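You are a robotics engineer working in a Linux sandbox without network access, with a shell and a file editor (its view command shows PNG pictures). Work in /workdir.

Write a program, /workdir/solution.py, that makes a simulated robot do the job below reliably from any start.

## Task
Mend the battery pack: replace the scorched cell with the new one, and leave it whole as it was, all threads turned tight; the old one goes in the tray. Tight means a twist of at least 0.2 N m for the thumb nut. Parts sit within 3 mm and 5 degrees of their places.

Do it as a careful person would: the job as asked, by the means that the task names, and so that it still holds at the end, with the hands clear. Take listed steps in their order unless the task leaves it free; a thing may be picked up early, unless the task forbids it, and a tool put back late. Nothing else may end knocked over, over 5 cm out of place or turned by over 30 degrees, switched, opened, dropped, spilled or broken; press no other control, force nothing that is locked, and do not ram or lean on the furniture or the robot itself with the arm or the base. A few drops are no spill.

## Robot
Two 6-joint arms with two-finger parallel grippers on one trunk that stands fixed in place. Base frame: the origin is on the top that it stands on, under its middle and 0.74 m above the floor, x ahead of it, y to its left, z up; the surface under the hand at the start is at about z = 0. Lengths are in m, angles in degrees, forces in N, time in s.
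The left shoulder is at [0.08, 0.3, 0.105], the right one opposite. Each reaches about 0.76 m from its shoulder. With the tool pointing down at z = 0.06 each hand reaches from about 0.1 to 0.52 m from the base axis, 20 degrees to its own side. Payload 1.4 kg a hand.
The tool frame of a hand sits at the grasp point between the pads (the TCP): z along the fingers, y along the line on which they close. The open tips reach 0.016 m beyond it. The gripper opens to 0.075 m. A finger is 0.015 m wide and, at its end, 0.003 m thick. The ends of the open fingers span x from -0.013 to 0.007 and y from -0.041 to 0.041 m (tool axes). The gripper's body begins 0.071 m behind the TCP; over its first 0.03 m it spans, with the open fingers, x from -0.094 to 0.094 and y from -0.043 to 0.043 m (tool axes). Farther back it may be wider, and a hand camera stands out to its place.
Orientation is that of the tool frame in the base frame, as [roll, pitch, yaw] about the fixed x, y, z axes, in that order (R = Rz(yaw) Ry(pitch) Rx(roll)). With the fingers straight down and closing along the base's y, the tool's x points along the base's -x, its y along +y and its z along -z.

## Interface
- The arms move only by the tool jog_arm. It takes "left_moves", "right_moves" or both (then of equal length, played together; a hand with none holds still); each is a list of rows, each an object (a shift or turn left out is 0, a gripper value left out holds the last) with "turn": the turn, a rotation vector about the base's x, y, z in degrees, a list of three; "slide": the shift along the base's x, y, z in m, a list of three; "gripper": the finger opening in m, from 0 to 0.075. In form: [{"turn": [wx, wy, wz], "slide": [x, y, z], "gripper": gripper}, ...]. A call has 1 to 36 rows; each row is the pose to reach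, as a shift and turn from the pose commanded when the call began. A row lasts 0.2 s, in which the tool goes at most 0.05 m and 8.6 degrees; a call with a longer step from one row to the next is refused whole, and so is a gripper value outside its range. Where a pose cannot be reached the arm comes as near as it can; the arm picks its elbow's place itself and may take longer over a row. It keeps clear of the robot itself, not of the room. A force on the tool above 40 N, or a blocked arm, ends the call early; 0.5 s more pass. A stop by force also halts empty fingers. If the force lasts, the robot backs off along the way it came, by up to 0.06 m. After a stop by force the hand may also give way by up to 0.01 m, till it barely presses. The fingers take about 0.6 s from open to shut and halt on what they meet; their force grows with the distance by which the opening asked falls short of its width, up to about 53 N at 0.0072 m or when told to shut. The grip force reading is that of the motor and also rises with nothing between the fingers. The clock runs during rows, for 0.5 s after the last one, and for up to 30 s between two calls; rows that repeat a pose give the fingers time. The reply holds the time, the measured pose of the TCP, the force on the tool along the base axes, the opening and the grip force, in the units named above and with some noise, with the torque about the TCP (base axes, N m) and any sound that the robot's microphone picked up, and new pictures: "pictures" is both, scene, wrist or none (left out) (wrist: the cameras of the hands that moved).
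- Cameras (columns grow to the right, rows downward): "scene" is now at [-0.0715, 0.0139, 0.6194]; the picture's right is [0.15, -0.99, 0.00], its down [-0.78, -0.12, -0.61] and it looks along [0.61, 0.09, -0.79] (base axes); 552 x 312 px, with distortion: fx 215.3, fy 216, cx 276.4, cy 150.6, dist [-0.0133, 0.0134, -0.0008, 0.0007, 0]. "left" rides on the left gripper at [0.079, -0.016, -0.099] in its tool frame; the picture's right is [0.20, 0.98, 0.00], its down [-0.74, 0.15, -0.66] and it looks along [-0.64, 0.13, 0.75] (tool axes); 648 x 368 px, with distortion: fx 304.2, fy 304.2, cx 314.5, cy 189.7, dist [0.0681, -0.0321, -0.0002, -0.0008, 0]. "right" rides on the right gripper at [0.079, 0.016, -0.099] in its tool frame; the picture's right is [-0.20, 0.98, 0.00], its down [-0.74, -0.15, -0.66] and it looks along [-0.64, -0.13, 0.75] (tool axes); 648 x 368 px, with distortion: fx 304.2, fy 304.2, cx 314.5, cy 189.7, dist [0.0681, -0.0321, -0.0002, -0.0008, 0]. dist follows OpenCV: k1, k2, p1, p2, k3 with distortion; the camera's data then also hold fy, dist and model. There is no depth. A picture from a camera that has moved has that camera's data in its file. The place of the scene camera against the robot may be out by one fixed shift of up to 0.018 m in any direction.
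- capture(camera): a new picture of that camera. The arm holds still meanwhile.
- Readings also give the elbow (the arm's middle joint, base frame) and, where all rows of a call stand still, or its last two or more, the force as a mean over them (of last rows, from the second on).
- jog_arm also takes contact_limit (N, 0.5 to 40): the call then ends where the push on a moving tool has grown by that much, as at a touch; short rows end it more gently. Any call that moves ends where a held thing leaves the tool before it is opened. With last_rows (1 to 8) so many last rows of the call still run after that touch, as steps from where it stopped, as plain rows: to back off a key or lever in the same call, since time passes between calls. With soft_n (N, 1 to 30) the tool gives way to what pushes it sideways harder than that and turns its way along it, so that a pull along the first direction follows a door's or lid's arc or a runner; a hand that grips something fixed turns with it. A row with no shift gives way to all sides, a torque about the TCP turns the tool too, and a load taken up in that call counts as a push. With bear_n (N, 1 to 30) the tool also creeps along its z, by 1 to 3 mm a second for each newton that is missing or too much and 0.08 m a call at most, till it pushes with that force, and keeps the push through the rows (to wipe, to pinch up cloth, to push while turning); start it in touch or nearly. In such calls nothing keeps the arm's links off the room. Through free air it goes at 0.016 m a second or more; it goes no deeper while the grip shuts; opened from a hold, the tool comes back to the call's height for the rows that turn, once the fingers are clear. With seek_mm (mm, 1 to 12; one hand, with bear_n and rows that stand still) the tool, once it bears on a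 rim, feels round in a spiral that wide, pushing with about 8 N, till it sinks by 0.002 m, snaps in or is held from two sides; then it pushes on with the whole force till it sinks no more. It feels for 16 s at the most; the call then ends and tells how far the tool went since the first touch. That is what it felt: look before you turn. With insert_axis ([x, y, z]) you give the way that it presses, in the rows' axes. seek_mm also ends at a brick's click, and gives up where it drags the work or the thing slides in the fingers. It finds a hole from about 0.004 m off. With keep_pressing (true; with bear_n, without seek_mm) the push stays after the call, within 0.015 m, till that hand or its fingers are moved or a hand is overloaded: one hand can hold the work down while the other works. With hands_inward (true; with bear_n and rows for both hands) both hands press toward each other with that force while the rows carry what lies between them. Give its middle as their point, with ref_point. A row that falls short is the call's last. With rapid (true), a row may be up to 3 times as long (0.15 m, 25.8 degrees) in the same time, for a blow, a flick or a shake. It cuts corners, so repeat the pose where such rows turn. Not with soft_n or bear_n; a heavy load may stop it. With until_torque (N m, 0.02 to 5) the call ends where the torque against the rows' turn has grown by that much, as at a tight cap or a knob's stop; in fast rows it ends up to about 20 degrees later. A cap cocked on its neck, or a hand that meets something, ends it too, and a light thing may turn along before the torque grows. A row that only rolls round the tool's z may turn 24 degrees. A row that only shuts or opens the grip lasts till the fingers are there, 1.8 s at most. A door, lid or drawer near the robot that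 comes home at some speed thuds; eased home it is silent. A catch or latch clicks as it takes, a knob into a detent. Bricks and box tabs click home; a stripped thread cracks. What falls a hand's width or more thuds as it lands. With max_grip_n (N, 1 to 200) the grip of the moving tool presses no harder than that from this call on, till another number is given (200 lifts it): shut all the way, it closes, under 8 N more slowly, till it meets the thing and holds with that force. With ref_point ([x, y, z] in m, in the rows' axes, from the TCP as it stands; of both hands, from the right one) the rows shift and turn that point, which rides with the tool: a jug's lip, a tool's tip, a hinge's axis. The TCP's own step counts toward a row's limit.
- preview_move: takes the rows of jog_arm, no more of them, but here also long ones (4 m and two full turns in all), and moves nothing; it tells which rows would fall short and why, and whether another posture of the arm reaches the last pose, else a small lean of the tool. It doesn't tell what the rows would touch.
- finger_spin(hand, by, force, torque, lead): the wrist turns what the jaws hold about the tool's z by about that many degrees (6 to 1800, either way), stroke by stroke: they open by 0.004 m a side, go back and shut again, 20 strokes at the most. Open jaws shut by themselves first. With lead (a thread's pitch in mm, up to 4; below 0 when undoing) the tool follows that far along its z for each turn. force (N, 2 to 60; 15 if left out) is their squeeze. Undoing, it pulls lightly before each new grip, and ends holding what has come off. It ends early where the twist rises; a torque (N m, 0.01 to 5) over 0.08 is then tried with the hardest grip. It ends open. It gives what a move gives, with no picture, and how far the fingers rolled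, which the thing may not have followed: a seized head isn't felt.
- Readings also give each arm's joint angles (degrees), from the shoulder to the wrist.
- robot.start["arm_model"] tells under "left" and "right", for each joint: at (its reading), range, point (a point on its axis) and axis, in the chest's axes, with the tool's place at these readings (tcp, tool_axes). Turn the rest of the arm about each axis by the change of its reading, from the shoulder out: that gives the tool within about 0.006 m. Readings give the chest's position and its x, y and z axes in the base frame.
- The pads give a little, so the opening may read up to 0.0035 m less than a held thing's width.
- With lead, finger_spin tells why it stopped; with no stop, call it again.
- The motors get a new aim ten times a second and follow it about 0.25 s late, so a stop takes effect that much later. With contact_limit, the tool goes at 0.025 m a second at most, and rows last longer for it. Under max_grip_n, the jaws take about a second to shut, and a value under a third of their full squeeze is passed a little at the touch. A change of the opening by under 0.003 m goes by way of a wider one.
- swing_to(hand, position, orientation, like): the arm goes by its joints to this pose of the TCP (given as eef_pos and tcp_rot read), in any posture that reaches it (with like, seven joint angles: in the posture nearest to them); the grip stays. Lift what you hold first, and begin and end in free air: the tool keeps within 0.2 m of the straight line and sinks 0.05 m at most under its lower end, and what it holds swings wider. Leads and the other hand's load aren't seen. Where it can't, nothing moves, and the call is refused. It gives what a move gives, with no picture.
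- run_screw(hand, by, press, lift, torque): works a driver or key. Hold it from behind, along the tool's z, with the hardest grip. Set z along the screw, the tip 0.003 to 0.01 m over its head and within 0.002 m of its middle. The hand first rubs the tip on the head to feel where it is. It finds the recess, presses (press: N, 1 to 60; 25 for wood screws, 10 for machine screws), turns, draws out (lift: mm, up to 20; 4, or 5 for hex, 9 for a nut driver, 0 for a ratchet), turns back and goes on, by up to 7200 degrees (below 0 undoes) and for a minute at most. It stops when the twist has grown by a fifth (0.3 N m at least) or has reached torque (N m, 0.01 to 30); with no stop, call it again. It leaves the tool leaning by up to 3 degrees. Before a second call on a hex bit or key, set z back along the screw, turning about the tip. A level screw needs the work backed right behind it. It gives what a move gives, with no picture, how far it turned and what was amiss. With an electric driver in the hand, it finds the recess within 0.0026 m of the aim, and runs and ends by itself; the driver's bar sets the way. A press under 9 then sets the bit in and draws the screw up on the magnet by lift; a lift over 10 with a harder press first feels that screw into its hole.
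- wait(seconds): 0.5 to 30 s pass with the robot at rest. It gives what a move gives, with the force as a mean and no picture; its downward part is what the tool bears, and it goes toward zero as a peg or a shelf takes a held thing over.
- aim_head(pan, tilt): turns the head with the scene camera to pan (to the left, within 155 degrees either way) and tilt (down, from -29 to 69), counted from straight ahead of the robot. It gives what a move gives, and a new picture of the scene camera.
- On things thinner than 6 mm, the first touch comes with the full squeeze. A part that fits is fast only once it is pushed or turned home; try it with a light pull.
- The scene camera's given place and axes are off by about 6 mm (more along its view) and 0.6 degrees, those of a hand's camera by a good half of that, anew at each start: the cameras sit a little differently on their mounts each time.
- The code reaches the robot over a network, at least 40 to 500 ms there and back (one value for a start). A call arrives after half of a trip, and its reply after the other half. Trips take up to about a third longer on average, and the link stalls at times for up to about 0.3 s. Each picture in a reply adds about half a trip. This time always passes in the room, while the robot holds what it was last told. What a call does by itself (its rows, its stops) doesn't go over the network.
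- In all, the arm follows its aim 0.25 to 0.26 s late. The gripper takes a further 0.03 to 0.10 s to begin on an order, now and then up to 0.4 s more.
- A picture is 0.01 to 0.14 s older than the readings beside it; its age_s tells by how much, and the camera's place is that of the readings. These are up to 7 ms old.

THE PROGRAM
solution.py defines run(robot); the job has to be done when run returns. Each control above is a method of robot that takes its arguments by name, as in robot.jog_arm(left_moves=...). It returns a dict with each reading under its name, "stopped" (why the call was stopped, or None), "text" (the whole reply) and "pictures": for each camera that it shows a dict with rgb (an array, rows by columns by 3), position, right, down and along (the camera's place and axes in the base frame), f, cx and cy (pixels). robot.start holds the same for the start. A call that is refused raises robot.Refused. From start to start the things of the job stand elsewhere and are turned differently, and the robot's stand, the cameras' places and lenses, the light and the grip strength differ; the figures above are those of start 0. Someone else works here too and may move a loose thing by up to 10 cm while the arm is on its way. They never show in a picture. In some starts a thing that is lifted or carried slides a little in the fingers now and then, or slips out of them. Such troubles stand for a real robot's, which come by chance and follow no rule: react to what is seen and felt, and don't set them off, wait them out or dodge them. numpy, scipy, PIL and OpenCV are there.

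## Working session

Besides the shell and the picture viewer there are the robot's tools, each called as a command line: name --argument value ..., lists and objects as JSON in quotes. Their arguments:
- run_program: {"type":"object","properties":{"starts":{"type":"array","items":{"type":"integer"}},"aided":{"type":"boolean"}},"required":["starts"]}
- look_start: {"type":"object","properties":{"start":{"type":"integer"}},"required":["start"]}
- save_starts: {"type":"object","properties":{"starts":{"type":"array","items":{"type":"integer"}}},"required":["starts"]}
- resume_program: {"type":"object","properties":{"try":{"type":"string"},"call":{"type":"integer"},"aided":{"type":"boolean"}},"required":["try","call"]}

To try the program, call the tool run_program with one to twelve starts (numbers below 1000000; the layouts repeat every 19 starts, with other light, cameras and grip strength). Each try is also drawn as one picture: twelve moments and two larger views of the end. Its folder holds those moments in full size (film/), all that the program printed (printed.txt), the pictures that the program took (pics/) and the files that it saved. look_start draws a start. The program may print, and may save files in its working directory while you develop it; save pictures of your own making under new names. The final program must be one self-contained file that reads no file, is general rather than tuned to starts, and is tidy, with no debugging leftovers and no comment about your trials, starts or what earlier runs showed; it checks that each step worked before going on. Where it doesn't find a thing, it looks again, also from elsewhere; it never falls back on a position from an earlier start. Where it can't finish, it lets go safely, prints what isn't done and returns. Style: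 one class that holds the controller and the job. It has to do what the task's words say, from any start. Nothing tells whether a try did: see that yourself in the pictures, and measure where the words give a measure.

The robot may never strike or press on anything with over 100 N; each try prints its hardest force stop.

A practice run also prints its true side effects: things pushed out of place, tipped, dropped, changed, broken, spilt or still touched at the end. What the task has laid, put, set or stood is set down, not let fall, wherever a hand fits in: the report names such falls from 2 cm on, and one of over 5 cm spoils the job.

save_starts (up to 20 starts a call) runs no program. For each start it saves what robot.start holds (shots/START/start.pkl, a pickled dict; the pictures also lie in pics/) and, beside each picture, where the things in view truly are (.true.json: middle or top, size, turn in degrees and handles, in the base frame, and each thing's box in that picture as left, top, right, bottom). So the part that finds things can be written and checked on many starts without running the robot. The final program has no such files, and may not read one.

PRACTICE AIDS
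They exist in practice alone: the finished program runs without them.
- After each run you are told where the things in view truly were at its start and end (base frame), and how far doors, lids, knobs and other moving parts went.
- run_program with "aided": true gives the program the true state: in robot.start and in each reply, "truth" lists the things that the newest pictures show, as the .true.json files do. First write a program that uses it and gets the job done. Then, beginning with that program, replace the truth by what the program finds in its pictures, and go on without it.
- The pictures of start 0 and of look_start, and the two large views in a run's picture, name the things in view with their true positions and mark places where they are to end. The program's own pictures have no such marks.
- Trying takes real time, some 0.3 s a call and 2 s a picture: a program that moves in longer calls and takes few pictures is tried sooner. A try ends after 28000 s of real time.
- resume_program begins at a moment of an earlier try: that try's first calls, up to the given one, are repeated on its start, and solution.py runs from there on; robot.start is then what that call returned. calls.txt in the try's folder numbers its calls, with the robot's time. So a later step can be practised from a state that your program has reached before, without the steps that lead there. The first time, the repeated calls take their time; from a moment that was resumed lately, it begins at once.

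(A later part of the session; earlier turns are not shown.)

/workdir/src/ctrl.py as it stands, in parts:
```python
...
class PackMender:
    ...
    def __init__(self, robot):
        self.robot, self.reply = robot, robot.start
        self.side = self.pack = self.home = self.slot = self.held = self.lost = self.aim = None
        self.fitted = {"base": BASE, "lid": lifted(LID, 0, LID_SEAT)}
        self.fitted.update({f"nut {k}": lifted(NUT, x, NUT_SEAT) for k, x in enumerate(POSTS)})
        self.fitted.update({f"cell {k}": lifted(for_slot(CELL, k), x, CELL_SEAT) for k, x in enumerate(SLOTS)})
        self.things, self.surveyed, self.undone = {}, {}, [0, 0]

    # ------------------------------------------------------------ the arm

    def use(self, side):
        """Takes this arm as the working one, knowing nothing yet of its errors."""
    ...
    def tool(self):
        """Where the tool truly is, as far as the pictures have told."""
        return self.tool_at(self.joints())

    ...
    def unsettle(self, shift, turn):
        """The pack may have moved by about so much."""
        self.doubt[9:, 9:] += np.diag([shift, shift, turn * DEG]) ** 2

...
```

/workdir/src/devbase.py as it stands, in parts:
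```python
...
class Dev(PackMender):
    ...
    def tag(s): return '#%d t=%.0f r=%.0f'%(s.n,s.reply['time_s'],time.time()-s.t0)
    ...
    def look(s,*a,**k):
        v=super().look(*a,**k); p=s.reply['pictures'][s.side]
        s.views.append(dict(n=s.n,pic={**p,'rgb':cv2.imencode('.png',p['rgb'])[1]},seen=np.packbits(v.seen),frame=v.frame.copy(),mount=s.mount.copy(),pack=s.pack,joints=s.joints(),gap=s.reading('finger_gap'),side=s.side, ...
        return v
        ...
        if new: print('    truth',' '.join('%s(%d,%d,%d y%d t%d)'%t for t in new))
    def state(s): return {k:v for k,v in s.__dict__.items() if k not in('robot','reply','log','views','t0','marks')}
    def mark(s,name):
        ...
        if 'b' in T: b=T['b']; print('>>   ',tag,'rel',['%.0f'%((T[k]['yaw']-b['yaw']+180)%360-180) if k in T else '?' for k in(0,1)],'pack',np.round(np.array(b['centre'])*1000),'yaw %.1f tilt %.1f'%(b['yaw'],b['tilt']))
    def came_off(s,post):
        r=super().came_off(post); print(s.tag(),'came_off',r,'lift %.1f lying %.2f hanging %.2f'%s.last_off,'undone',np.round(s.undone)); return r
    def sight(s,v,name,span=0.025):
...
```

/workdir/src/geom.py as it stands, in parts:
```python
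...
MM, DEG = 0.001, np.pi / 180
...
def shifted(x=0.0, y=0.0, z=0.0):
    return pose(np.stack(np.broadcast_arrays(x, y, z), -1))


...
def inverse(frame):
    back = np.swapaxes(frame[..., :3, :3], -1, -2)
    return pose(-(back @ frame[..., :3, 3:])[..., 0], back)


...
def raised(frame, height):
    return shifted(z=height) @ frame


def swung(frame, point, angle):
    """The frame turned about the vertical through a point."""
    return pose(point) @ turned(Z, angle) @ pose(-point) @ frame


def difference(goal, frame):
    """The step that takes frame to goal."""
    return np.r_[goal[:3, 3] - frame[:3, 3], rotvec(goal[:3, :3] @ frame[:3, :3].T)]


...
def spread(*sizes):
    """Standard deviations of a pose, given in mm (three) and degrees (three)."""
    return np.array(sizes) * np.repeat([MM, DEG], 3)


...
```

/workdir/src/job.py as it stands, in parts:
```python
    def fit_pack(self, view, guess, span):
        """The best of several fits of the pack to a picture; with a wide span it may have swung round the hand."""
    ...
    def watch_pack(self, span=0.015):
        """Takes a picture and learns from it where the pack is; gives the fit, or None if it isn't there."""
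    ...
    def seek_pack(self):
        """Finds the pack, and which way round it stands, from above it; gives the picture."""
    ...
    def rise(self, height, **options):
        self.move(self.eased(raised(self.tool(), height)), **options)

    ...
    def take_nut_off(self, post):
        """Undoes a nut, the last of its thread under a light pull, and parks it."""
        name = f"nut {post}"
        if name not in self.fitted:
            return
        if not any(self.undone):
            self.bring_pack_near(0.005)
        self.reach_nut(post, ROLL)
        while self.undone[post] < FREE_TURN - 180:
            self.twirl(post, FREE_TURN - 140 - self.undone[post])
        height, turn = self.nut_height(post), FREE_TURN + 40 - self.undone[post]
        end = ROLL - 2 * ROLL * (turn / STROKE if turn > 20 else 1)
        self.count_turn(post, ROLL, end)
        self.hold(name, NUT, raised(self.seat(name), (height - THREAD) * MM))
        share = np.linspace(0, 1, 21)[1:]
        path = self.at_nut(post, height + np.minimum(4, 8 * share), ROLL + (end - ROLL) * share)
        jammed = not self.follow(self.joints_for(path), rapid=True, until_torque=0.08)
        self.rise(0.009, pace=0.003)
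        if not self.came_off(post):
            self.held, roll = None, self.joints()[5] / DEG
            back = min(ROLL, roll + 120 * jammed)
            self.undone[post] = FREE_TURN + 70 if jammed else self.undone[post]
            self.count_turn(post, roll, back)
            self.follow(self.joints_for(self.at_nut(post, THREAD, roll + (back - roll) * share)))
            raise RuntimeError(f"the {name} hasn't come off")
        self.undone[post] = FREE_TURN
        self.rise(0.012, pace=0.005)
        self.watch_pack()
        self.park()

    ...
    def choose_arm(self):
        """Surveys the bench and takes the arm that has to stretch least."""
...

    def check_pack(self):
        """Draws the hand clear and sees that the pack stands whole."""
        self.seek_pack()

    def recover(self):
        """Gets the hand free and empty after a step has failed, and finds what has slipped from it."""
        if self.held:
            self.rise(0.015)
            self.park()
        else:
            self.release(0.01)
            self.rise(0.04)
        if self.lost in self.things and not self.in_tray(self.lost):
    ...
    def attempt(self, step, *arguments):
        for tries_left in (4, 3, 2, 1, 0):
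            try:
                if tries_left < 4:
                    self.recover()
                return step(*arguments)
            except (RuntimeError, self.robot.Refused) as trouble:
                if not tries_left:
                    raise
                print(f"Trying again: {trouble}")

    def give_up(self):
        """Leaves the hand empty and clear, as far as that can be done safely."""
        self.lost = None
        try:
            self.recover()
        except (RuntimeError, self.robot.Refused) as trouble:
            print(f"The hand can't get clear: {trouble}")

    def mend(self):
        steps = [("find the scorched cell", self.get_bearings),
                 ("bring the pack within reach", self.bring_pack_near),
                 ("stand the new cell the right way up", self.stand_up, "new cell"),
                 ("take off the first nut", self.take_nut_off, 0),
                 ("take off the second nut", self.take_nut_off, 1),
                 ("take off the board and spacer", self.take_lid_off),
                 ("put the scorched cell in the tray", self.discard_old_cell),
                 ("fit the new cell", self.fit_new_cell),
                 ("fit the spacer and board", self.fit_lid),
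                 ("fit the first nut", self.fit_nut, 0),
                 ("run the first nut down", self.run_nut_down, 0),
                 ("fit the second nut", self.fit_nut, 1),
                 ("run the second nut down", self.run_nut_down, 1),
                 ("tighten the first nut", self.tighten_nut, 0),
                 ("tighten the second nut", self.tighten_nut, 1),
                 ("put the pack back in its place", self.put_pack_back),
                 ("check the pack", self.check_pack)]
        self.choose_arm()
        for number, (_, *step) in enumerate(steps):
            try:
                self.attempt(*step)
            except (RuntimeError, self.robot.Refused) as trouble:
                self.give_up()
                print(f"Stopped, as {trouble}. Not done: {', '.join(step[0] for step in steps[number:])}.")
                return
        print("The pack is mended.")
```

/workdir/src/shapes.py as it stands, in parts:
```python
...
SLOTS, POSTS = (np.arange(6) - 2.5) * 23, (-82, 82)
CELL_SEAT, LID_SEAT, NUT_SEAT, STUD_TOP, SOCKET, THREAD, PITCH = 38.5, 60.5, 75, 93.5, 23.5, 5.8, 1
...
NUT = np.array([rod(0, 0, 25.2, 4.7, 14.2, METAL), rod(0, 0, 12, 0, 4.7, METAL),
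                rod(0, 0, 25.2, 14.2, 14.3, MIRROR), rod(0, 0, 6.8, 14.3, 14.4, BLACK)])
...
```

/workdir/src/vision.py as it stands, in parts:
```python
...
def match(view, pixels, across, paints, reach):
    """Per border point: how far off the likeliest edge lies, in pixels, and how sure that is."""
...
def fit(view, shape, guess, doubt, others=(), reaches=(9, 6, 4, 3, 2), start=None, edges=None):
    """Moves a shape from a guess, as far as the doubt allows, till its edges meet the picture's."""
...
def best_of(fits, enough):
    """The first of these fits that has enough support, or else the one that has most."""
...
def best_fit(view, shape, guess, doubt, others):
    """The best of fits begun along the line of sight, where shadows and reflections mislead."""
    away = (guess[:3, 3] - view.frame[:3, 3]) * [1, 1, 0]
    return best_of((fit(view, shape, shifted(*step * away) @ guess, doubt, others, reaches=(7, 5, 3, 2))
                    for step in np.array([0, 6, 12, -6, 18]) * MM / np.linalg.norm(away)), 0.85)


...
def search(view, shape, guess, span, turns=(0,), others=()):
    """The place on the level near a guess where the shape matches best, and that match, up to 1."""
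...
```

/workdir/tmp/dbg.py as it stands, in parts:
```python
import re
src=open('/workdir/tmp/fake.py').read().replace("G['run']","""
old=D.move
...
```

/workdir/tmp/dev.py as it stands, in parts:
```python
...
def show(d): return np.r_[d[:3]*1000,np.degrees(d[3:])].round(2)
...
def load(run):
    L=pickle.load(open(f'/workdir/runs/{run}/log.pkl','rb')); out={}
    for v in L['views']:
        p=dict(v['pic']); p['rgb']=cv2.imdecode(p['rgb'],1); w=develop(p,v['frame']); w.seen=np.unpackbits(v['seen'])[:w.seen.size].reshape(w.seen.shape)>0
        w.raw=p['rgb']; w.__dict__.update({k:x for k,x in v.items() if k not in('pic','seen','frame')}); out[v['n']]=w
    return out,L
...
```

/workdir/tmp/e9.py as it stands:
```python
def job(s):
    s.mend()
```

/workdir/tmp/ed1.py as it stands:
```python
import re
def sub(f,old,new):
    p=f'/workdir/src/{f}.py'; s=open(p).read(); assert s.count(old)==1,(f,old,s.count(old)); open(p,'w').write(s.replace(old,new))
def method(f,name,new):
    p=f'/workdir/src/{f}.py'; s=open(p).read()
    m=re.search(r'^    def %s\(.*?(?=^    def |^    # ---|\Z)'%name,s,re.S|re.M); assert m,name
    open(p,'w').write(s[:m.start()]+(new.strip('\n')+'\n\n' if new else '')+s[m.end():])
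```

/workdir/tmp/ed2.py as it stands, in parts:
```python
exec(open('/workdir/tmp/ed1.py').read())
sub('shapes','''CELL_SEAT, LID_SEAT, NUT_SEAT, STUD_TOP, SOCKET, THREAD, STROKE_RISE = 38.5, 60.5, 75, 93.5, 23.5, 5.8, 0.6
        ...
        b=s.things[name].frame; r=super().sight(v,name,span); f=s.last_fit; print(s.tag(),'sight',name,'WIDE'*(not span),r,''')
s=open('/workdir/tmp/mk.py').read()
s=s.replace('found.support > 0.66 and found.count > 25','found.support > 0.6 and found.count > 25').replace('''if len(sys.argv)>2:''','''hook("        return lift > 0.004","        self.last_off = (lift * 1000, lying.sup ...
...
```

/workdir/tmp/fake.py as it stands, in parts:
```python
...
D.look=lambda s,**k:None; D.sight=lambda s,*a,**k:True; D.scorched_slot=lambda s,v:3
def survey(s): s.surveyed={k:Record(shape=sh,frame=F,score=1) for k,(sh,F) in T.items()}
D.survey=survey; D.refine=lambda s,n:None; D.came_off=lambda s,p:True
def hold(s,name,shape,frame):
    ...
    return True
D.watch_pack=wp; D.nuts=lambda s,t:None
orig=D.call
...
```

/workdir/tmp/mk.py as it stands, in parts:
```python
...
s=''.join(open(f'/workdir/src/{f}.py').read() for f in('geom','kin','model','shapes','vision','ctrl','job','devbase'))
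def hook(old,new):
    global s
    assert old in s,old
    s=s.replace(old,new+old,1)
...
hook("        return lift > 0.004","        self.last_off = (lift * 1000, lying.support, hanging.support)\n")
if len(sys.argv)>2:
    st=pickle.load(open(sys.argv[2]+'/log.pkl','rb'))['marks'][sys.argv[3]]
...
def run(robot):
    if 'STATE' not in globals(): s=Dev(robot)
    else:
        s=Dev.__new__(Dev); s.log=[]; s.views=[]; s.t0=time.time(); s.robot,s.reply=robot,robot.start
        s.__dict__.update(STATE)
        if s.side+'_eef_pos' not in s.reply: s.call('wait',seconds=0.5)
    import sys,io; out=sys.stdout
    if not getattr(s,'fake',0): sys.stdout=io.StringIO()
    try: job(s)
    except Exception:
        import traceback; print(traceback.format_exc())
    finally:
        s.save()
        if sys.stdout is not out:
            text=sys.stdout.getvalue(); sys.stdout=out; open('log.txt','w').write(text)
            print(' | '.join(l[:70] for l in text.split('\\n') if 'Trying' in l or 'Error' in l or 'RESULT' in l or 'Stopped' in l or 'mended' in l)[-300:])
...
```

View /workdir/tmp/m.png

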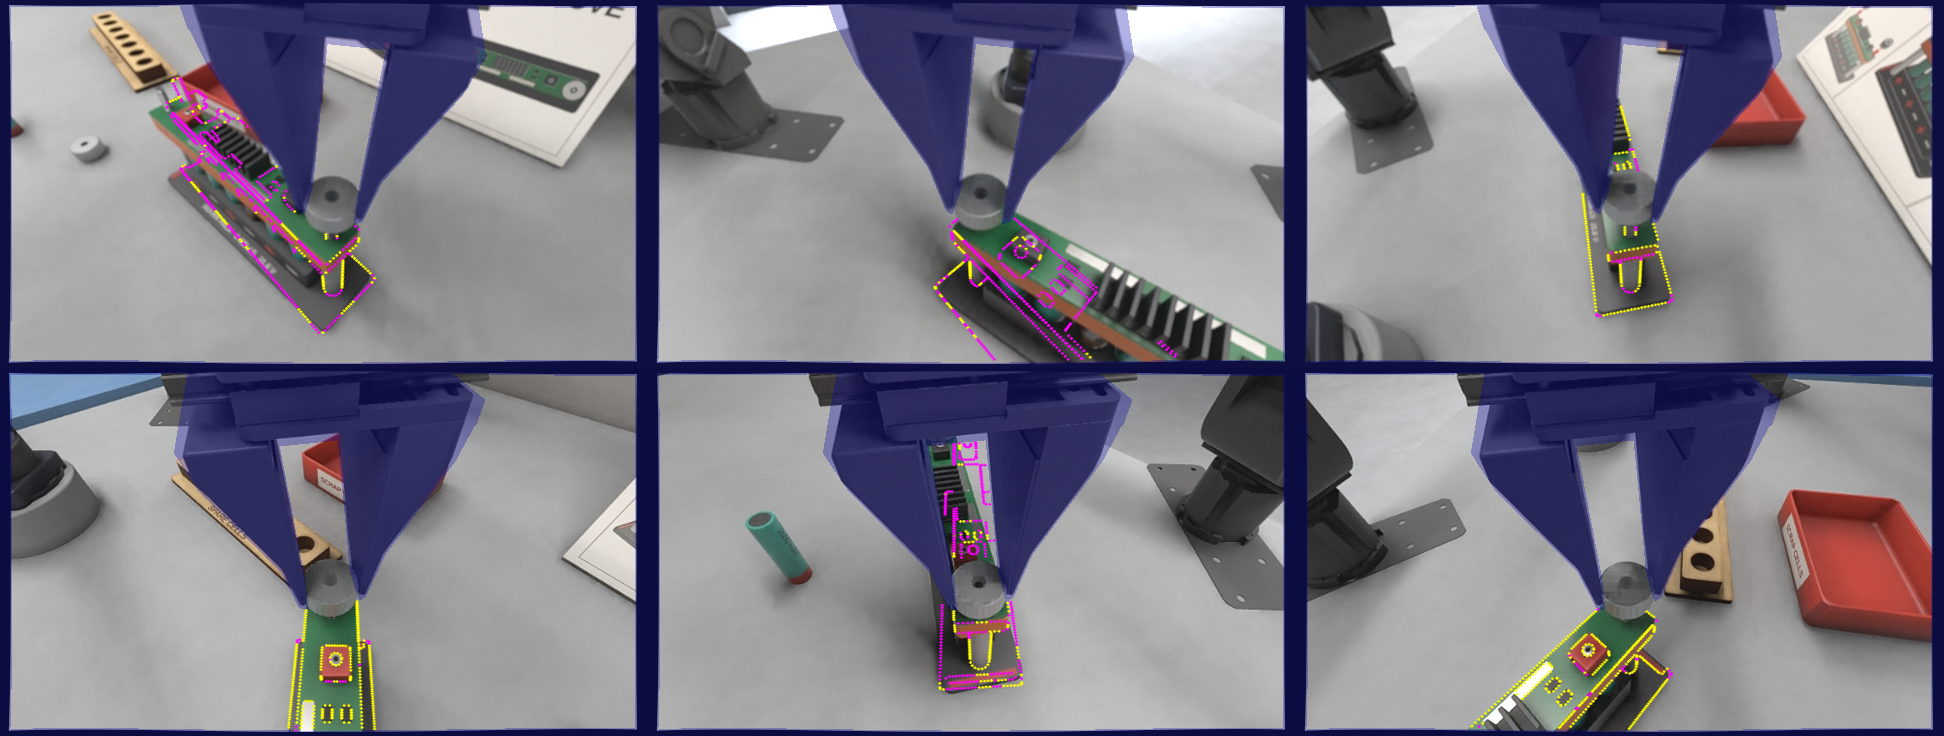

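```bash
cd /workdir; cat > tmp/a52.py <<'E'
exec(open('/workdir/tmp/dev.py').read())
import glob,re
for d in sorted(glob.glob('/workdir/runs/019*'))[int(sys.argv[1])::2]:
  ns=[int(re.match(r'#(\d+)',l).group(1)) for l in open(d+'/log.txt') if 'came_off' in l]
  V,L=load(d.split('/')[-1])
  for n in ns:
    v=V[n]; shape=np.vstack(list(v.fitted.values())); tool=v.frame@inverse(v.mount)
    held=fit(v,v.held.shape,tool@v.held.frame,spread(2,2,3,.5,.5,.5),[(shape,v.pack)]).frame
    starts=[v.pack,*swung(v.pack,tool[:3,3],np.radians([-21,-7,-14,-28,7,14]))]
    f=best_of((fit(v,shape,v.pack,spread(15,15,4,2,2,10),[(v.held.shape,held)],start=s) for s in starts),0.7)
    true=[t['centre'][2]*1000-88.8 for t in v.truth if 'nut' in t['name'] and np.linalg.norm(np.array(t['centre'])-tool[:3,3])<0.04]
    print(d[-2:],n,'sup %.2f'%f.support,'gap %.1f'%((inverse(f.frame)@held)[2,3]*1000-NUT_SEAT-THREAD),'plain %.1f'%((inverse(v.pack)@held)[2,3]*1000-NUT_SEAT-THREAD),'true',np.round(true,1),show(difference(f.frame,v.pack)))
E
(OMP_NUM_THREADS=1 python3 tmp/a52.py 0 > tmp/o1.txt & OMP_NUM_THREADS=1 python3 tmp/a52.py 1 > tmp/o2.txt; wait); cat tmp/o1.txt tmp/o2.txt; grep -n "PLAY\|FRICTION" src/kin.py
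```

```text
19 79 sup 0.90 gap 9.6 plain 9.1 true [14.2] [-0.03 -1.5   0.21 -0.24  0.42 -0.92]
19 122 sup 0.93 gap 7.7 plain 7.9 true [13.2] [-3.21  0.01 -0.09  0.42  0.83 -0.  ]
21 80 sup 0.95 gap 5.9 plain 7.8 true [11.2] [ 0.71 -1.77  2.86 -0.8   0.11 -0.34]
21 123 sup 0.87 gap 14.5 plain 15.4 true [15.2] [ 0.42 -0.52  0.67 -0.08  0.1   1.44]
24 80 sup 0.84 gap 8.9 plain 10.0 true [13.2] [-2.69 -1.49  3.17 -0.68  1.24  0.06]
24 129 sup 0.89 gap 8.6 plain 9.7 true [15.2] [-2.22  1.92  0.54  0.16  0.89  0.39]
28 78 sup 0.95 gap 10.0 plain 10.9 true [11.2] [ 0.55 -2.38  0.26 -0.08  0.46  0.82]
28 120 sup 0.89 gap 11.4 plain 11.9 true [12.2] [ 1.8  -2.47  0.1  -0.24 -0.32  0.72]
31 80 sup 0.85 gap 7.3 plain 6.2 true [13.2] [-2.3  -0.51 -1.49  0.3   1.19 -0.42]
31 122 sup 0.90 gap 7.5 plain 7.6 true [14.2] [-1.94 -2.39  0.2   0.03  0.41  1.26]
36 80 sup 0.76 gap 5.6 plain 8.1 true [12.2] [ 2.94 -0.61  2.41 -0.59 -0.54 -0.38]
36 122 sup 0.77 gap 8.1 plain 9.6 true [14.2] [ 1.09 -0.82  1.28 -0.77 -0.28  0.3 ]
20 68 sup 0.96 gap 9.1 plain 9.5 true [10.2] [-1.95 -0.38  1.04  0.07  0.75 -0.65]
20 110 sup 0.93 gap 9.6 plain 10.4 true [13.2] [-5.05 -0.63  0.45  0.42  0.95  0.79]
22 81 sup 0.85 gap 2.2 plain 4.4 true [8.2] [-1.7  -3.77  4.44 -3.03  1.2   0.36]
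22 123 sup 0.88 gap 6.3 plain 10.1 true [8.2] [-5.09 -3.22  3.51 -1.92  1.36  0.28]
27 86 sup 0.92 gap 8.3 plain 8.4 true [14.2] [-1.78 -0.32  0.63  0.19  0.7  -0.4 ]
27 128 sup 0.90 gap 10.7 plain 11.5 true [12.2] [-8.93  2.97  0.34  0.38  0.97  4.63]
27 139 sup 0.82 gap -5.5 plain -3.6 true [1.2] [-19.8    8.89   1.47   0.17   0.84  12.99]
27 150 sup 0.82 gap 10.9 plain 11.2 true [16.2] [-0.95 -0.61  0.34  0.04  0.1   0.9 ]
30 80 sup 0.89 gap 6.3 plain 7.6 true [12.2] [ 0.43  0.59  0.54 -0.2   0.58  0.38]
30 122 sup 0.90 gap 12.7 plain 13.0 true [13.2] [ 2.85 -2.73  0.42 -0.23  0.13  0.65]
35 67 sup 0.97 gap 8.6 plain 10.3 true [9.2] [ 1.39 -0.72  2.44 -0.52 -0.24 -0.55]
35 79 sup 0.85 gap -5.6 plain -3.4 true [1.2] [16.76  1.42  1.59  0.35  1.12 14.53]
35 90 sup 0.89 gap 5.0 plain 5.7 true [10.2] [ 1.82  0.06  0.93 -0.04 -0.6   0.22]
35 132 sup 0.92 gap 5.5 plain 7.3 true [10.2] [ 0.15 -1.52  1.6  -0.22  0.19  0.53]
37 92 sup 0.88 gap 8.6 plain 9.0 true [13.2] [-1.1  -1.21  0.97 -0.04  1.04 -0.82]
37 135 sup 0.82 gap 7.8 plain 7.8 true [13.2] [-1.9  -1.42 -0.54 -0.25  0.54  0.6 ]
8:FRICTION = np.radians([0.28, 0.5, 0.65, 0.38, 0.15, 0.3])
9:PLAY = np.radians([0.5, 0.25, 0.25, 0.3, 0.35, 0.45])
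```

```bash
cd /workdir; sed -i 's/^    held=fit.*/    held=tool@v.held.frame/' tmp/a52.py; (OMP_NUM_THREADS=1 python3 tmp/a52.py 0 > tmp/o1.txt & OMP_NUM_THREADS=1 python3 tmp/a52.py 1 > tmp/o2.txt; wait); cat tmp/o1.txt tmp/o2.txt | cut -d'[' -f1,2 | tr '\n' ';' | sed 's/sup //g'
```

```text
19 79 0.91 gap 13.9 plain 13.5 true [14.2] ;19 122 0.93 gap 12.1 plain 12.4 true [13.2] ;21 80 0.96 gap 10.6 plain 12.6 true [11.2] ;21 123 0.87 gap 13.7 plain 14.6 true [15.2] ;24 80 0.84 gap 11.9 plain 13.2 true [13.2] ;24 129 0.89 gap 12.9 plain 14.0 true [15.2] ;28 78 0.95 gap 11.2 plain 12.1 true [11.2] ;28 120 0.89 gap 11.8 plain 12.4 true [12.2] ;31 80 0.85 gap 13.1 plain 12.0 true [13.2] ;31 122 0.90 gap 13.1 plain 13.2 true [14.2] ;36 80 0.77 gap 11.0 plain 13.6 true [12.2] ;36 122 0.78 gap 13.7 plain 15.3 true [14.2] ;20 68 0.96 gap 9.7 plain 10.1 true [10.2] ;20 110 0.93 gap 11.9 plain 12.7 true [13.2] ;22 81 0.85 gap 10.2 plain 12.7 true [8.2] ;22 123 0.88 gap 8.3 plain 12.1 true [8.2] ;27 86 0.93 gap 13.0 plain 13.1 true [14.2] ;27 128 0.90 gap 10.3 plain 11.1 true [12.2] ;27 139 0.84 gap -0.7 plain 1.2 true [1.2] ;27 150 0.83 gap 13.9 plain 14.3 true [16.2] ;30 80 0.89 gap 10.8 plain 12.1 true [12.2] ;30 122 0.90 gap 13.3 plain 13.6 true [13.2] ;35 67 0.97 gap 9.2 plain 10.9 true [9.2] ;35 79 0.86 gap -0.7 plain 1.4 true [1.2] ;35 90 0.89 gap 10.3 plain 11.0 true [10.2] ;35 132 0.92 gap 8.7 plain 10.5 true [10.2] ;37 92 0.89 gap 12.0 plain 12.5 true [13.2] ;37 135 0.82 gap 12.4 plain 12.4 true [13.2] ;
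```

```bash
cd /workdir; cat > tmp/ed4.py <<'E'
exec(open('/workdir/tmp/ed1.py').read())
method('job','came_off','''
    def came_off(self):
        """Whether the nut in the fingers is seen to have risen from the pack, rather than lifting it."""
        self.unsettle(0.004, 5)
        found = self.fit_pack(self.look(), self.pack, 0.04)
        lift = (inverse(found.frame) @ self.tool() @ self.held.frame)[2, 3] / MM - NUT_SEAT - THREAD
        return lift > 5 and found.support > 0.5
''')
sub('job','self.rise(0.009, pace=0.003)\n        if not self.came_off(post):','self.rise(0.011, pace=0.003)\n        if not self.came_off():')
sub('job','''        self.rise(0.012, pace=0.005)
        self.watch_pack()
''','''        self.rise(0.01, pace=0.005)
        self.watch_pack(0.04)
''')
sub('devbase','''    def came_off(s,post):
        r=super().came_off(post); print(s.tag(),'came_off',r,'lift %.1f lying %.2f hanging %.2f'%s.last_off''','''    def came_off(s):
        r=super().came_off(); print(s.tag(),'came_off',r,'lift %.1f support %.2f'%s.last_off''')
E
python3 tmp/ed4.py; sed -i 's/^hook("        return lift > 0.004".*/hook("        return lift > 5 and","        self.last_off = (lift, found.support)\\n")/' tmp/mk.py; sed -i 's/D.came_off=lambda s,p:True/D.came_off=lambda s:True/' tmp/fake.py; python3 tmp/mk.py tmp/e9.py
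grep -H "WIDE" runs/01[4-9]*/log.txt | sed 's/runs.//; s/.log.txt//; s/t=[0-9]* r=[0-9]*//' | cut -c1-140 | head -20; echo; grep -h "Trying" runs/019*/log.txt | cut -c1-70 | sort | uniq -c; echo;  grep -H "in hand" runs/019*/log.txt | python3 -c "
import sys,re
for l in sys.stdin:
    m=re.search(r'\[(.*?)\]',l); d=[float(x) for x in m.group(1).split()]
    if max(map(abs,d[:3]))>3.5 or max(map(abs,d[3:]))>4: print(l.strip()[5:150].replace('/log.txt',''))"
```

```text
019_start19:#188  sight lid WIDE True 0.93 270 [ 0.4 -0.3 -2.1  0.1  0.2 -0.3] at [440.4 379.7  -2.1]
019_start20:#146  sight tray WIDE True 0.71 139 [ 11.3  21.4  -6.6  -0.7   0.3 -21.1] at [556.  300.4  -6.6]
019_start27:#189  sight tray WIDE False 0.60 107 [  0.2 -11.1  -5.6  -0.    0.1   4.5] at [411.   67.8  -5.6]
019_start27:#191  sight tray WIDE True 0.74 113 [-14.    2.5  -4.2   0.3   0.2   4.4] at [396.8  81.4  -4.2]
019_start31:#352  sight nut 1 WIDE True 0.95 86 [ 0.  -0.7 -1.8  0.2 -0.1 81. ] at [111.   -2.7  -0.7]
019_start37:#185  sight tray WIDE True 0.81 136 [ 8.7 -9.4 -6.5  0.1  0.1 -0.4] at [556.6 153.5  -6.7]

      5 Trying again: a place is out of the arm's reach
      3 Trying again: the fingers missed the nut 1
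      4 Trying again: the hand can't get at the nut 1
      1 Trying again: the hand was stopped at a nut (stopped in row 15 (right 
      1 Trying again: the hand was stopped at a nut (stopped in row 3 (right h
      1 Trying again: the hand was stopped at a nut (stopped in row 4 (right h
      2 Trying again: the nut 0 hasn't come off
      1 Trying again: the nut 1 doesn't get tight
      2 Trying again: the nut 1 hasn't come off
      6 Trying again: the pack can't be made out from near by
     38 Trying again: the pack has shifted under the hand
     11 Trying again: there is no way to carry the pack

019_start19:#39 t=91 r=180 in hand new cell 0.94 102 [-0.4  0.   0.4 -0.1 -4.4  0.1] [ 8.8  0.  18.3]
019_start19:#122 t=370 r=742 in hand nut 1 0.95 113 [0.4 0.3 0.  0.  4.7 0. ] [ 0.6  0.3 24. ]
019_start19:#213 t=587 r=1100 in hand nut 0 0.94 114 [ 1.1  0.3 -1.   0.   4.2 -0. ] [ 1.1  0.3 22.7]
019_start20:#68 t=199 r=372 in hand nut 0 0.83 92 [-0.9  0.1  1.6  0.   4.3  0. ] [-0.6  0.1 26.1]
019_start20:#110 t=340 r=662 in hand nut 1 0.83 90 [ 0.6  0.2 -0.   0.2  4.4 -0. ] [ 1.8  0.2 23. ]
019_start21:#206 t=607 r=1119 in hand nut 0 0.93 105 [ 3.  -0.2 -3.9 -0.1  3.6  0. ] [ 3.1 -0.2 19.5]
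019_start22:#81 t=284 r=579 in hand nut 0 0.89 97 [ 1.4 -0.2  2.2  0.2  5.8 -0. ] [ 1.1 -0.2 24.8]
019_start22:#284 t=831 r=1693 in hand nut 1 0.87 89 [-0.5 -0.3 -0.3 -0.3  5.   0. ] [-0.6 -0.3 22.6]
019_start24:#129 t=420 r=861 in hand nut 1 0.83 91 [ 0.8  0.2 -0.9  0.2  4.9 -0. ] [ 1.1  0.2 23.2]
019_start24:#163 t=506 r=1008 in hand old cell 0.61 43 [-2.2  0.1 -0.4 -0.1 -5.6 -0. ] [-2.2  0.1 33.8]
019_start24:#213 t=608 r=1169 in hand nut 0 0.96 103 [ 0.1  0.3  0.6  0.1  4.9 -0. ] [ 0.   0.3 24. ]
019_start27:#86 t=251 r=490 in hand nut 0 0.80 82 [-0.8  0.3  1.3  0.1  4.3 -0. ] [-0.8  0.3 26. ]
019_start27:#139 t=447 r=925 in hand nut 1 0.88 96 [-0.8  0.5  0.8  0.2  4.2 -0. ] [-1.8  0.5 25.8]
019_start27:#250 t=707 r=1390 in hand nut 0 0.96 107 [ 0.2  0.3  1.6  0.2  4.3 -0. ] [ 1.4  0.3 25.2]
019_start28:#78 t=226 r=490 in hand nut 0 0.82 101 [ 0.8 -0.   0.6  0.   4.2 -0. ] [ 3.7 -0.  24.6]
019_start30:#42 t=102 r=212 in hand new cell 0.96 99 [ 4.1  0.2 -0.5 -0.  -4.2  0. ] [12.6  0.2 18.5]
019_start30:#80 t=229 r=477 in hand nut 0 0.89 93 [ 0.6 -0.   0.   0.2  4.4 -0. ] [-0.6 -0.  23.4]
019_start30:#156 t=437 r=979 in hand old cell 0.99 72 [-1.2 -0.4 -1.   0.4 -5.4  0. ] [-1.8 -0.4 33.7]
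019_start30:#325 t=952 r=2085 in hand nut 1 0.90 95 [ 1.3 -0.3 -0.6 -0.1  4.3  0. ] [ 1.2 -0.3 21.4]
019_start31:#80 t=241 r=483 in hand nut 0 0.89 100 [-0.   0.3  1.8 -0.   4.3  0. ] [-0.9  0.3 25.1]
019_start31:#122 t=386 r=862 in hand nut 1 0.90 99 [-0.7  0.4  1.2  0.2  4.5 -0. ] [-1.   0.4 24.8]
019_start35:#28 t=67 r=134 in hand new cell 0.99 97 [ 0.3 -0.1 -1.9  0.2 -4.1 -0.2] [ 9.4 -0.1 16.4]
019_start35:#79 t=218 r=411 in hand nut 0 0.86 98 [ 1.3 -0.1  0.7 -0.   5.   0. ] [ 0.9 -0.1 24.4]
019_start36:#41 t=102 r=218 in hand new cell 0.92 92 [ 4.2 -0.1 -0.8 -0.1 -1.9  0.1] [11.  -0.1 19.8]
019_start36:#80 t=234 r=464 in hand nut 0 0.93 97 [-0.5 -0.4  1.1 -0.2  4.7  0. ] [-1.9 -0.4 23.6]
019_start36:#122 t=387 r=808 in hand nut 1 0.89 94 [-0.  -0.3  1.  -0.1  4.7  0. ] [-0.3 -0.3 23.5]
019_start37:#135 t=372 r=854 in hand nut 1 0.99 111 [ 0.6  0.2 -0.  -0.   4.6  0. ] [ 0.7  0.2 23.8]
019_start37:#351 t=964 r=2210 in hand nut 1 0.90 97 [ 1.7  0.2  2.   0.1  5.2 -0. ] [ 1.6  0.2 25.5]
```

```bash
cd /workdir; grep -il "crack" runs/0*/log.txt runs/0*/printed.txt 2>/dev/null | head; grep -h '!!' runs/019*/log.txt | sed 's/^ *!! [0-9]* //' | cut -c1-60 | sort | uniq -c | sort -rn | head; sed -n '/^def scan/,/^def hide/p' src/vision.py; cat src/kin.py
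```

```text
     11 stopped in row 2 (left hand): the torque grew by the amount 
     11 None ["left hand out of reach, approached as far as the arm 
      9 stopped in row 3 (left hand): the torque grew by the amount 
      7 stopped in row 3 (right hand): the torque grew by the amount
      7 stopped in row 2 (right hand): the torque grew by the amount
      7 None ['stops so far: 3, the hardest at 40 N']
      7 None ['stops so far: 2, the hardest at 40 N']
      7 None ['stops so far: 1, the hardest at 40 N']
      3 stopped in row 4 (left hand): the torque grew by the amount 
      3 stopped in row 13 (right hand): the torque grew by the amoun
def scan(view, shape, paint, rests):
    """The best match in the whole picture, in each way of resting, tried at blobs of a paint or holes in metal."""
    height = rests[0][2, 3] + shape[shape[:, 6] == paint][0, 4:6].mean() * rests[0][2, 2]
    ground = on_level(view, np.dstack(np.indices(view.seen.shape)[::-1]), height)
    near = view.seen & (ground[..., 0] > 0) & (np.hypot(ground[..., 0], ground[..., 1]) < 0.8)
    if paint == METAL:
        around = ndimage.grey_closing(view.tone, (13, 13, 1))
        blobs, blur, count = (around - view.tone)[..., 0] * likeness(around, METAL), 2.5, 12
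    else:
        size = np.linalg.norm(np.median(ground[near], axis=0) - view.frame[:3, 3]) / view.lens[0, 0]
        blobs, blur, count = likeness(view.tone, paint), max(1.5, 0.7 * bounds(shape)[0, 3] / size), 5
    blobs = cv2.GaussianBlur(near * blobs, (0, 0), blur)
    peaks = np.argwhere((blobs == ndimage.maximum_filter(blobs, 15)) & (blobs > 1.5 / count * blobs.max()))
    found = [(shifted(0.3) @ rests[0], 0.0)]
    for row, column in sorted(peaks, key=lambda peak: -blobs[tuple(peak)])[:count]:
        for rest in rests:
            turns = [0] if shape[:, 7].all() and abs(rest[2, 2]) > 0.9 else np.arange(0, 360, 15) * DEG
            guess = shifted(*ground[row, column, :2]) @ rest
            found.append(search(view, shape, guess, 0.02 + 0.6 * bounds(shape)[0, 2], turns))
    place, score = max(found, key=lambda match: match[1])
    return search(view, shape, place, 0.012, np.arange(-9, 10, 3) * DEG) if score else found[0]


def hide(view, points, margin=1, grey=False):


# ---------------------------------------------------------------- the arm's geometry

SHOULDER, UPPER_ARM, FOREARM, WRIST = 0.02, 0.264, np.array([0.245, 0, 0.06]), 0.0706
HAND = np.array([0.044, 0, 0.1697])
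LIMITS = np.radians([[-145, -85, 8, -85.5, -85, -114], [145, 115, 170, 85.5, 85, 114]])
FRICTION = np.radians([0.28, 0.5, 0.65, 0.38, 0.15, 0.3])
PLAY = np.radians([0.5, 0.25, 0.25, 0.3, 0.35, 0.45])
STIFFNESS = np.array([80, 80, 80, 10, 10, 10])


def links(foot, joints):
    """The frames of the six links and of the tool."""
    frames = [pose(foot)]
    for place, axis, angle in zip(
            (0 * X, SHOULDER * X, UPPER_ARM * Z, FOREARM, WRIST * X, 0 * X), (Z, Y, Y, Y, Z, X),
            np.moveaxis(joints - [0, 0, np.pi / 2, 0, 0, 0], -1, 0)):
        frames.append(frames[-1] @ pose(place) @ turned(axis, angle))
    return frames[1:] + [frames[-1] @ turned(Y, np.pi / 2) @ pose(HAND)]


def forward(foot, joints):
    return links(foot, joints)[-1]


def levers(foot, joints, point):
    """How each joint shifts (upper rows) and turns (lower rows) a point that rides with the tool."""
    frames = np.array(links(foot, joints)[:6])
    axes = frames[range(6), :3, [2, 1, 1, 1, 2, 0]]
    return np.vstack([np.cross(axes, point - frames[:, :3, 3]).T, axes.T])


def backward(foot, tool):
    """The joint angles for tool frames; NaN beyond the arm's length."""
    x, y, z = np.moveaxis(tool[..., :3, 3] - tool[..., :3, :3] @ HAND - foot, -1, 0)
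    turn = np.arctan2(y, x)
    rest = turned(Z, -turn) @ tool @ turned(Y, -np.pi / 2)
    pitch = np.arctan2(-rest[..., 2, 0], rest[..., 0, 0])
    out, up = np.hypot(x, y) - SHOULDER - WRIST * np.cos(pitch), z + WRIST * np.sin(pitch)
    lower = np.linalg.norm(FOREARM)
    cosine = (out ** 2 + up ** 2 - UPPER_ARM ** 2 - lower ** 2) / (2 * UPPER_ARM * lower)
    bend = np.arccos(np.where(abs(cosine) < 1, cosine, np.nan))
    shoulder = np.arctan2(out, up) - np.arctan2(lower * np.sin(bend), UPPER_ARM + lower * np.cos(bend))
    elbow = bend + np.arctan2(FOREARM[2], FOREARM[0])
    return np.stack([turn, shoulder, elbow, pitch - shoulder - elbow + np.pi / 2,
                     np.arcsin(rest[..., 1, 0].clip(-1, 1)),
                     np.arctan2(-rest[..., 1, 2], rest[..., 1, 1])], -1)


def slack(joints):
    """How far the joints are from their nearest end, in degrees."""
    return np.nan_to_num(np.minimum(joints - LIMITS[0], LIMITS[1] - joints).min(-1) / DEG, nan=-99)


def downward(yaw, lean=0.0):
    """A tool frame, fingers down, whose camera looks along yaw; lean swings the fingers that way."""
    return turned(Z, yaw) @ turned(Y, np.pi - np.asarray(lean))


def grasp(height, lean=0.0, yaw=0.0, along=0.0):
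    """Tool frames in a thing's frame, the pads' ends at this height; mm and degrees."""
    lean, yaw = np.radians(lean), np.radians(yaw)
    return (shifted(np.asarray(along) * MM, 0, np.asarray(height) * MM) @ downward(yaw, lean)
            @ shifted(-4.5 * MM * np.abs(np.sin(lean)), 0, -13 * MM))
```

```bash
cd /workdir; cat > tmp/ed4.py <<'E'
exec(open('/workdir/tmp/ed1.py').read())
method('job','check_pack','''
    def check_pack(self):
        """Draws the hand clear and sees that the pack stands whole, with no nut left above the board."""
        view = self.seek_pack()
        for post in (0, 1):
            name = f"nut {post}"
            seat, rest = self.seat(name), [(shape, self.pack) for part, shape in self.fitted.items() if part != name]
            found = best_of((fit(view, NUT, seat, spread(0.5, 0.5, 6, 0.2, 0.2, 0.1), rest, start=raised(seat, depth))
                             for depth in np.linspace(-THREAD, 0, 3) * MM), 0.9)
            if found.support > 0.6 and difference(found.frame, seat)[2] > -THREAD / 2 * MM:
                raise RuntimeError(f"the {name} stands above the board")
''')
sub('job','''            except (RuntimeError, self.robot.Refused) as trouble:
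                if not tries_left''','''            except self.troubles as trouble:
                if not tries_left''')
sub('job','''        except (RuntimeError, self.robot.Refused) as trouble:
            print(f"The hand''','''        except self.troubles as trouble:
            print(f"The hand''')
sub('job','''            except (RuntimeError, self.robot.Refused) as trouble:
                self.give_up()''','''            except self.troubles as trouble:
                self.give_up()''')
sub('job','''        self.choose_arm()
        for number''','''        for number''')
sub('job','''        steps = [("find the scorched cell", self.get_bearings),''','''        steps = [("survey the bench", self.choose_arm),
                 ("find the scorched cell", self.get_bearings),''')
sub('ctrl','''        self.side = self.pack = self.home = self.slot = self.held = self.lost = self.aim = None
''','''        self.troubles = RuntimeError, ValueError, robot.Refused
        self.pack = self.home = self.slot = self.held = self.lost = self.aim = None
''')
sub('ctrl','''        self.things, self.surveyed, self.undone = {}, {}, [0, 0]
''','''        self.things, self.surveyed, self.undone = {}, {}, [0, 0]
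        self.use("right")
''')
sub('devbase',"if k not in('robot','reply','log','views','t0','marks')","if k not in('robot','reply','log','views','t0','marks','troubles')")
sub('devbase',"    def survey(s):","    def seen_nut(s,f,seat): print('>> nut height %.1f support %.2f'%(difference(f.frame,seat)[2]*1000+THREAD,f.support),f.count)\n    def survey(s):")
E
python3 tmp/ed4.py; python3 - <<'E'
s=open('/workdir/tmp/mk.py').read()
s=s.replace('if len(sys.argv)>2:','hook("            if found.support > 0.6 and difference(found.frame, seat)","            self.seen_nut(found, seat)\\n")\nif len(sys.argv)>2:',1)
s=s.replace("s.__dict__.update(STATE)","s.__dict__.update(STATE); s.troubles=RuntimeError,ValueError,robot.Refused")
open('/workdir/tmp/mk.py','w').write(s)
s=open('/workdir/tmp/fake.py').read()
s=s.replace("D.watch_pack=wp;","D.check_pack=lambda s:s.seek_pack(); D.watch_pack=wp;")
open('/workdir/tmp/fake.py','w').write(s)
E
cat tmp/e9.py; python3 tmp/mk.py tmp/e9.py; OMP_NUM_THREADS=1 python3 tmp/fake.py 3 | tail -3; cat > tmp/a53.py <<'E'
exec(open('/workdir/tmp/dev.py').read())
import glob
for d in sorted(glob.glob('/workdir/runs/034*')):
  V,L=load(d.split('/')[-1]); v=V[min(V)+0] 
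  for n in sorted(V)[1:5]:
    v=V[n]; shape=np.vstack(list(v.fitted.values()))
    p=best_fit(v,shape,v.pack,spread(20,20,8,4,4,8),[])
    if p.support<0.66: continue
    o=[]
    for post in (0,1):
        seat=p.frame@shifted(POSTS[post]*MM,0,(NUT_SEAT+THREAD)*MM); rest=[(s,p.frame) for k,s in v.fitted.items() if k!=f'nut {post}']
        f=best_of((fit(v,NUT,seat,spread(.5,.5,6,.2,.2,.1),rest,start=raised(seat,h)) for h in np.linspace(-THREAD,0,3)*MM),0.9)
        o.append('%.1f (%.2f %d)'%(difference(f.frame,seat)[2]*1000+THREAD,f.support,f.count))
    print(d[-2:],n,o)
E
OMP_NUM_THREADS=1 python3 tmp/a53.py
```

```text
def job(s):
    s.mend()
#244 t=744 r=16 MARK <lambda>
#245 t=747 r=17 travel to [ 277. -276.  169.] [  6. -10. 103.  77.  -1.   6.] room 20 miss [-0.  0.  0.  0.  0.  0.]
The pack is mended.
t0 7 ['0.2 (1.00 49)', '0.1 (0.99 96)']
t0 9 ['1.8 (0.55 56)', '0.4 (0.76 42)']
t0 11 ['0.2 (0.82 71)', '0.0 (0.00 0)']
16 7 ['0.2 (0.93 67)', '5.9 (0.00 0)']
16 9 ['0.3 (0.95 90)', '0.3 (0.98 47)']
16 11 ['0.0 (0.00 0)', '-0.3 (0.92 100)']
24 7 ['0.1 (0.71 30)', '-0.0 (0.79 70)']
24 9 ['0.1 (0.87 80)', '0.0 (0.95 55)']
24 11 ['0.0 (0.00 0)', '0.1 (1.00 80)']
29 4 ['0.5 (0.90 88)', '3.3 (0.56 5)']
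29 7 ['0.2 (1.00 12)', '0.0 (0.84 62)']
29 9 ['-0.0 (0.80 64)', '0.2 (0.98 54)']
29 11 ['0.7 (0.93 103)', '0.0 (0.00 0)']
t3 7 ['-0.1 (0.81 50)', '0.4 (0.76 22)']
t3 9 ['-0.1 (0.85 87)', '0.1 (0.92 54)']
t3 11 ['0.0 (0.00 0)', '-0.1 (0.87 79)']
t8 4 ['0.2 (1.00 48)', '0.1 (0.93 77)']
t8 7 ['0.1 (1.00 60)', '-0.1 (1.00 88)']
t8 9 ['0.1 (0.72 59)', '0.0 (0.00 0)']
t8 11 ['1.0 (0.72 64)', '0.0 (0.00 0)']
```

```bash
cd /workdir; python3 - <<'E'
exec(open('/workdir/tmp/ed1.py').read())
sub('job','if found.support > 0.6 and difference(found.frame, seat)[2] > -THREAD / 2 * MM:','if found.support > 0.7 and difference(found.frame, seat)[2] > -THREAD / 2 * MM and found.count > 25:')
E
sed -i 's/if found.support > 0.6 and difference(found.frame, seat)/if found.support > 0.7 and difference(found.frame, seat)/' tmp/mk.py; python3 tmp/mk.py tmp/e9.py; python3 -c "import ast;ast.parse(open('solution.py').read())"; cp -r src tmp/src_035
```

```text
(no output)
```

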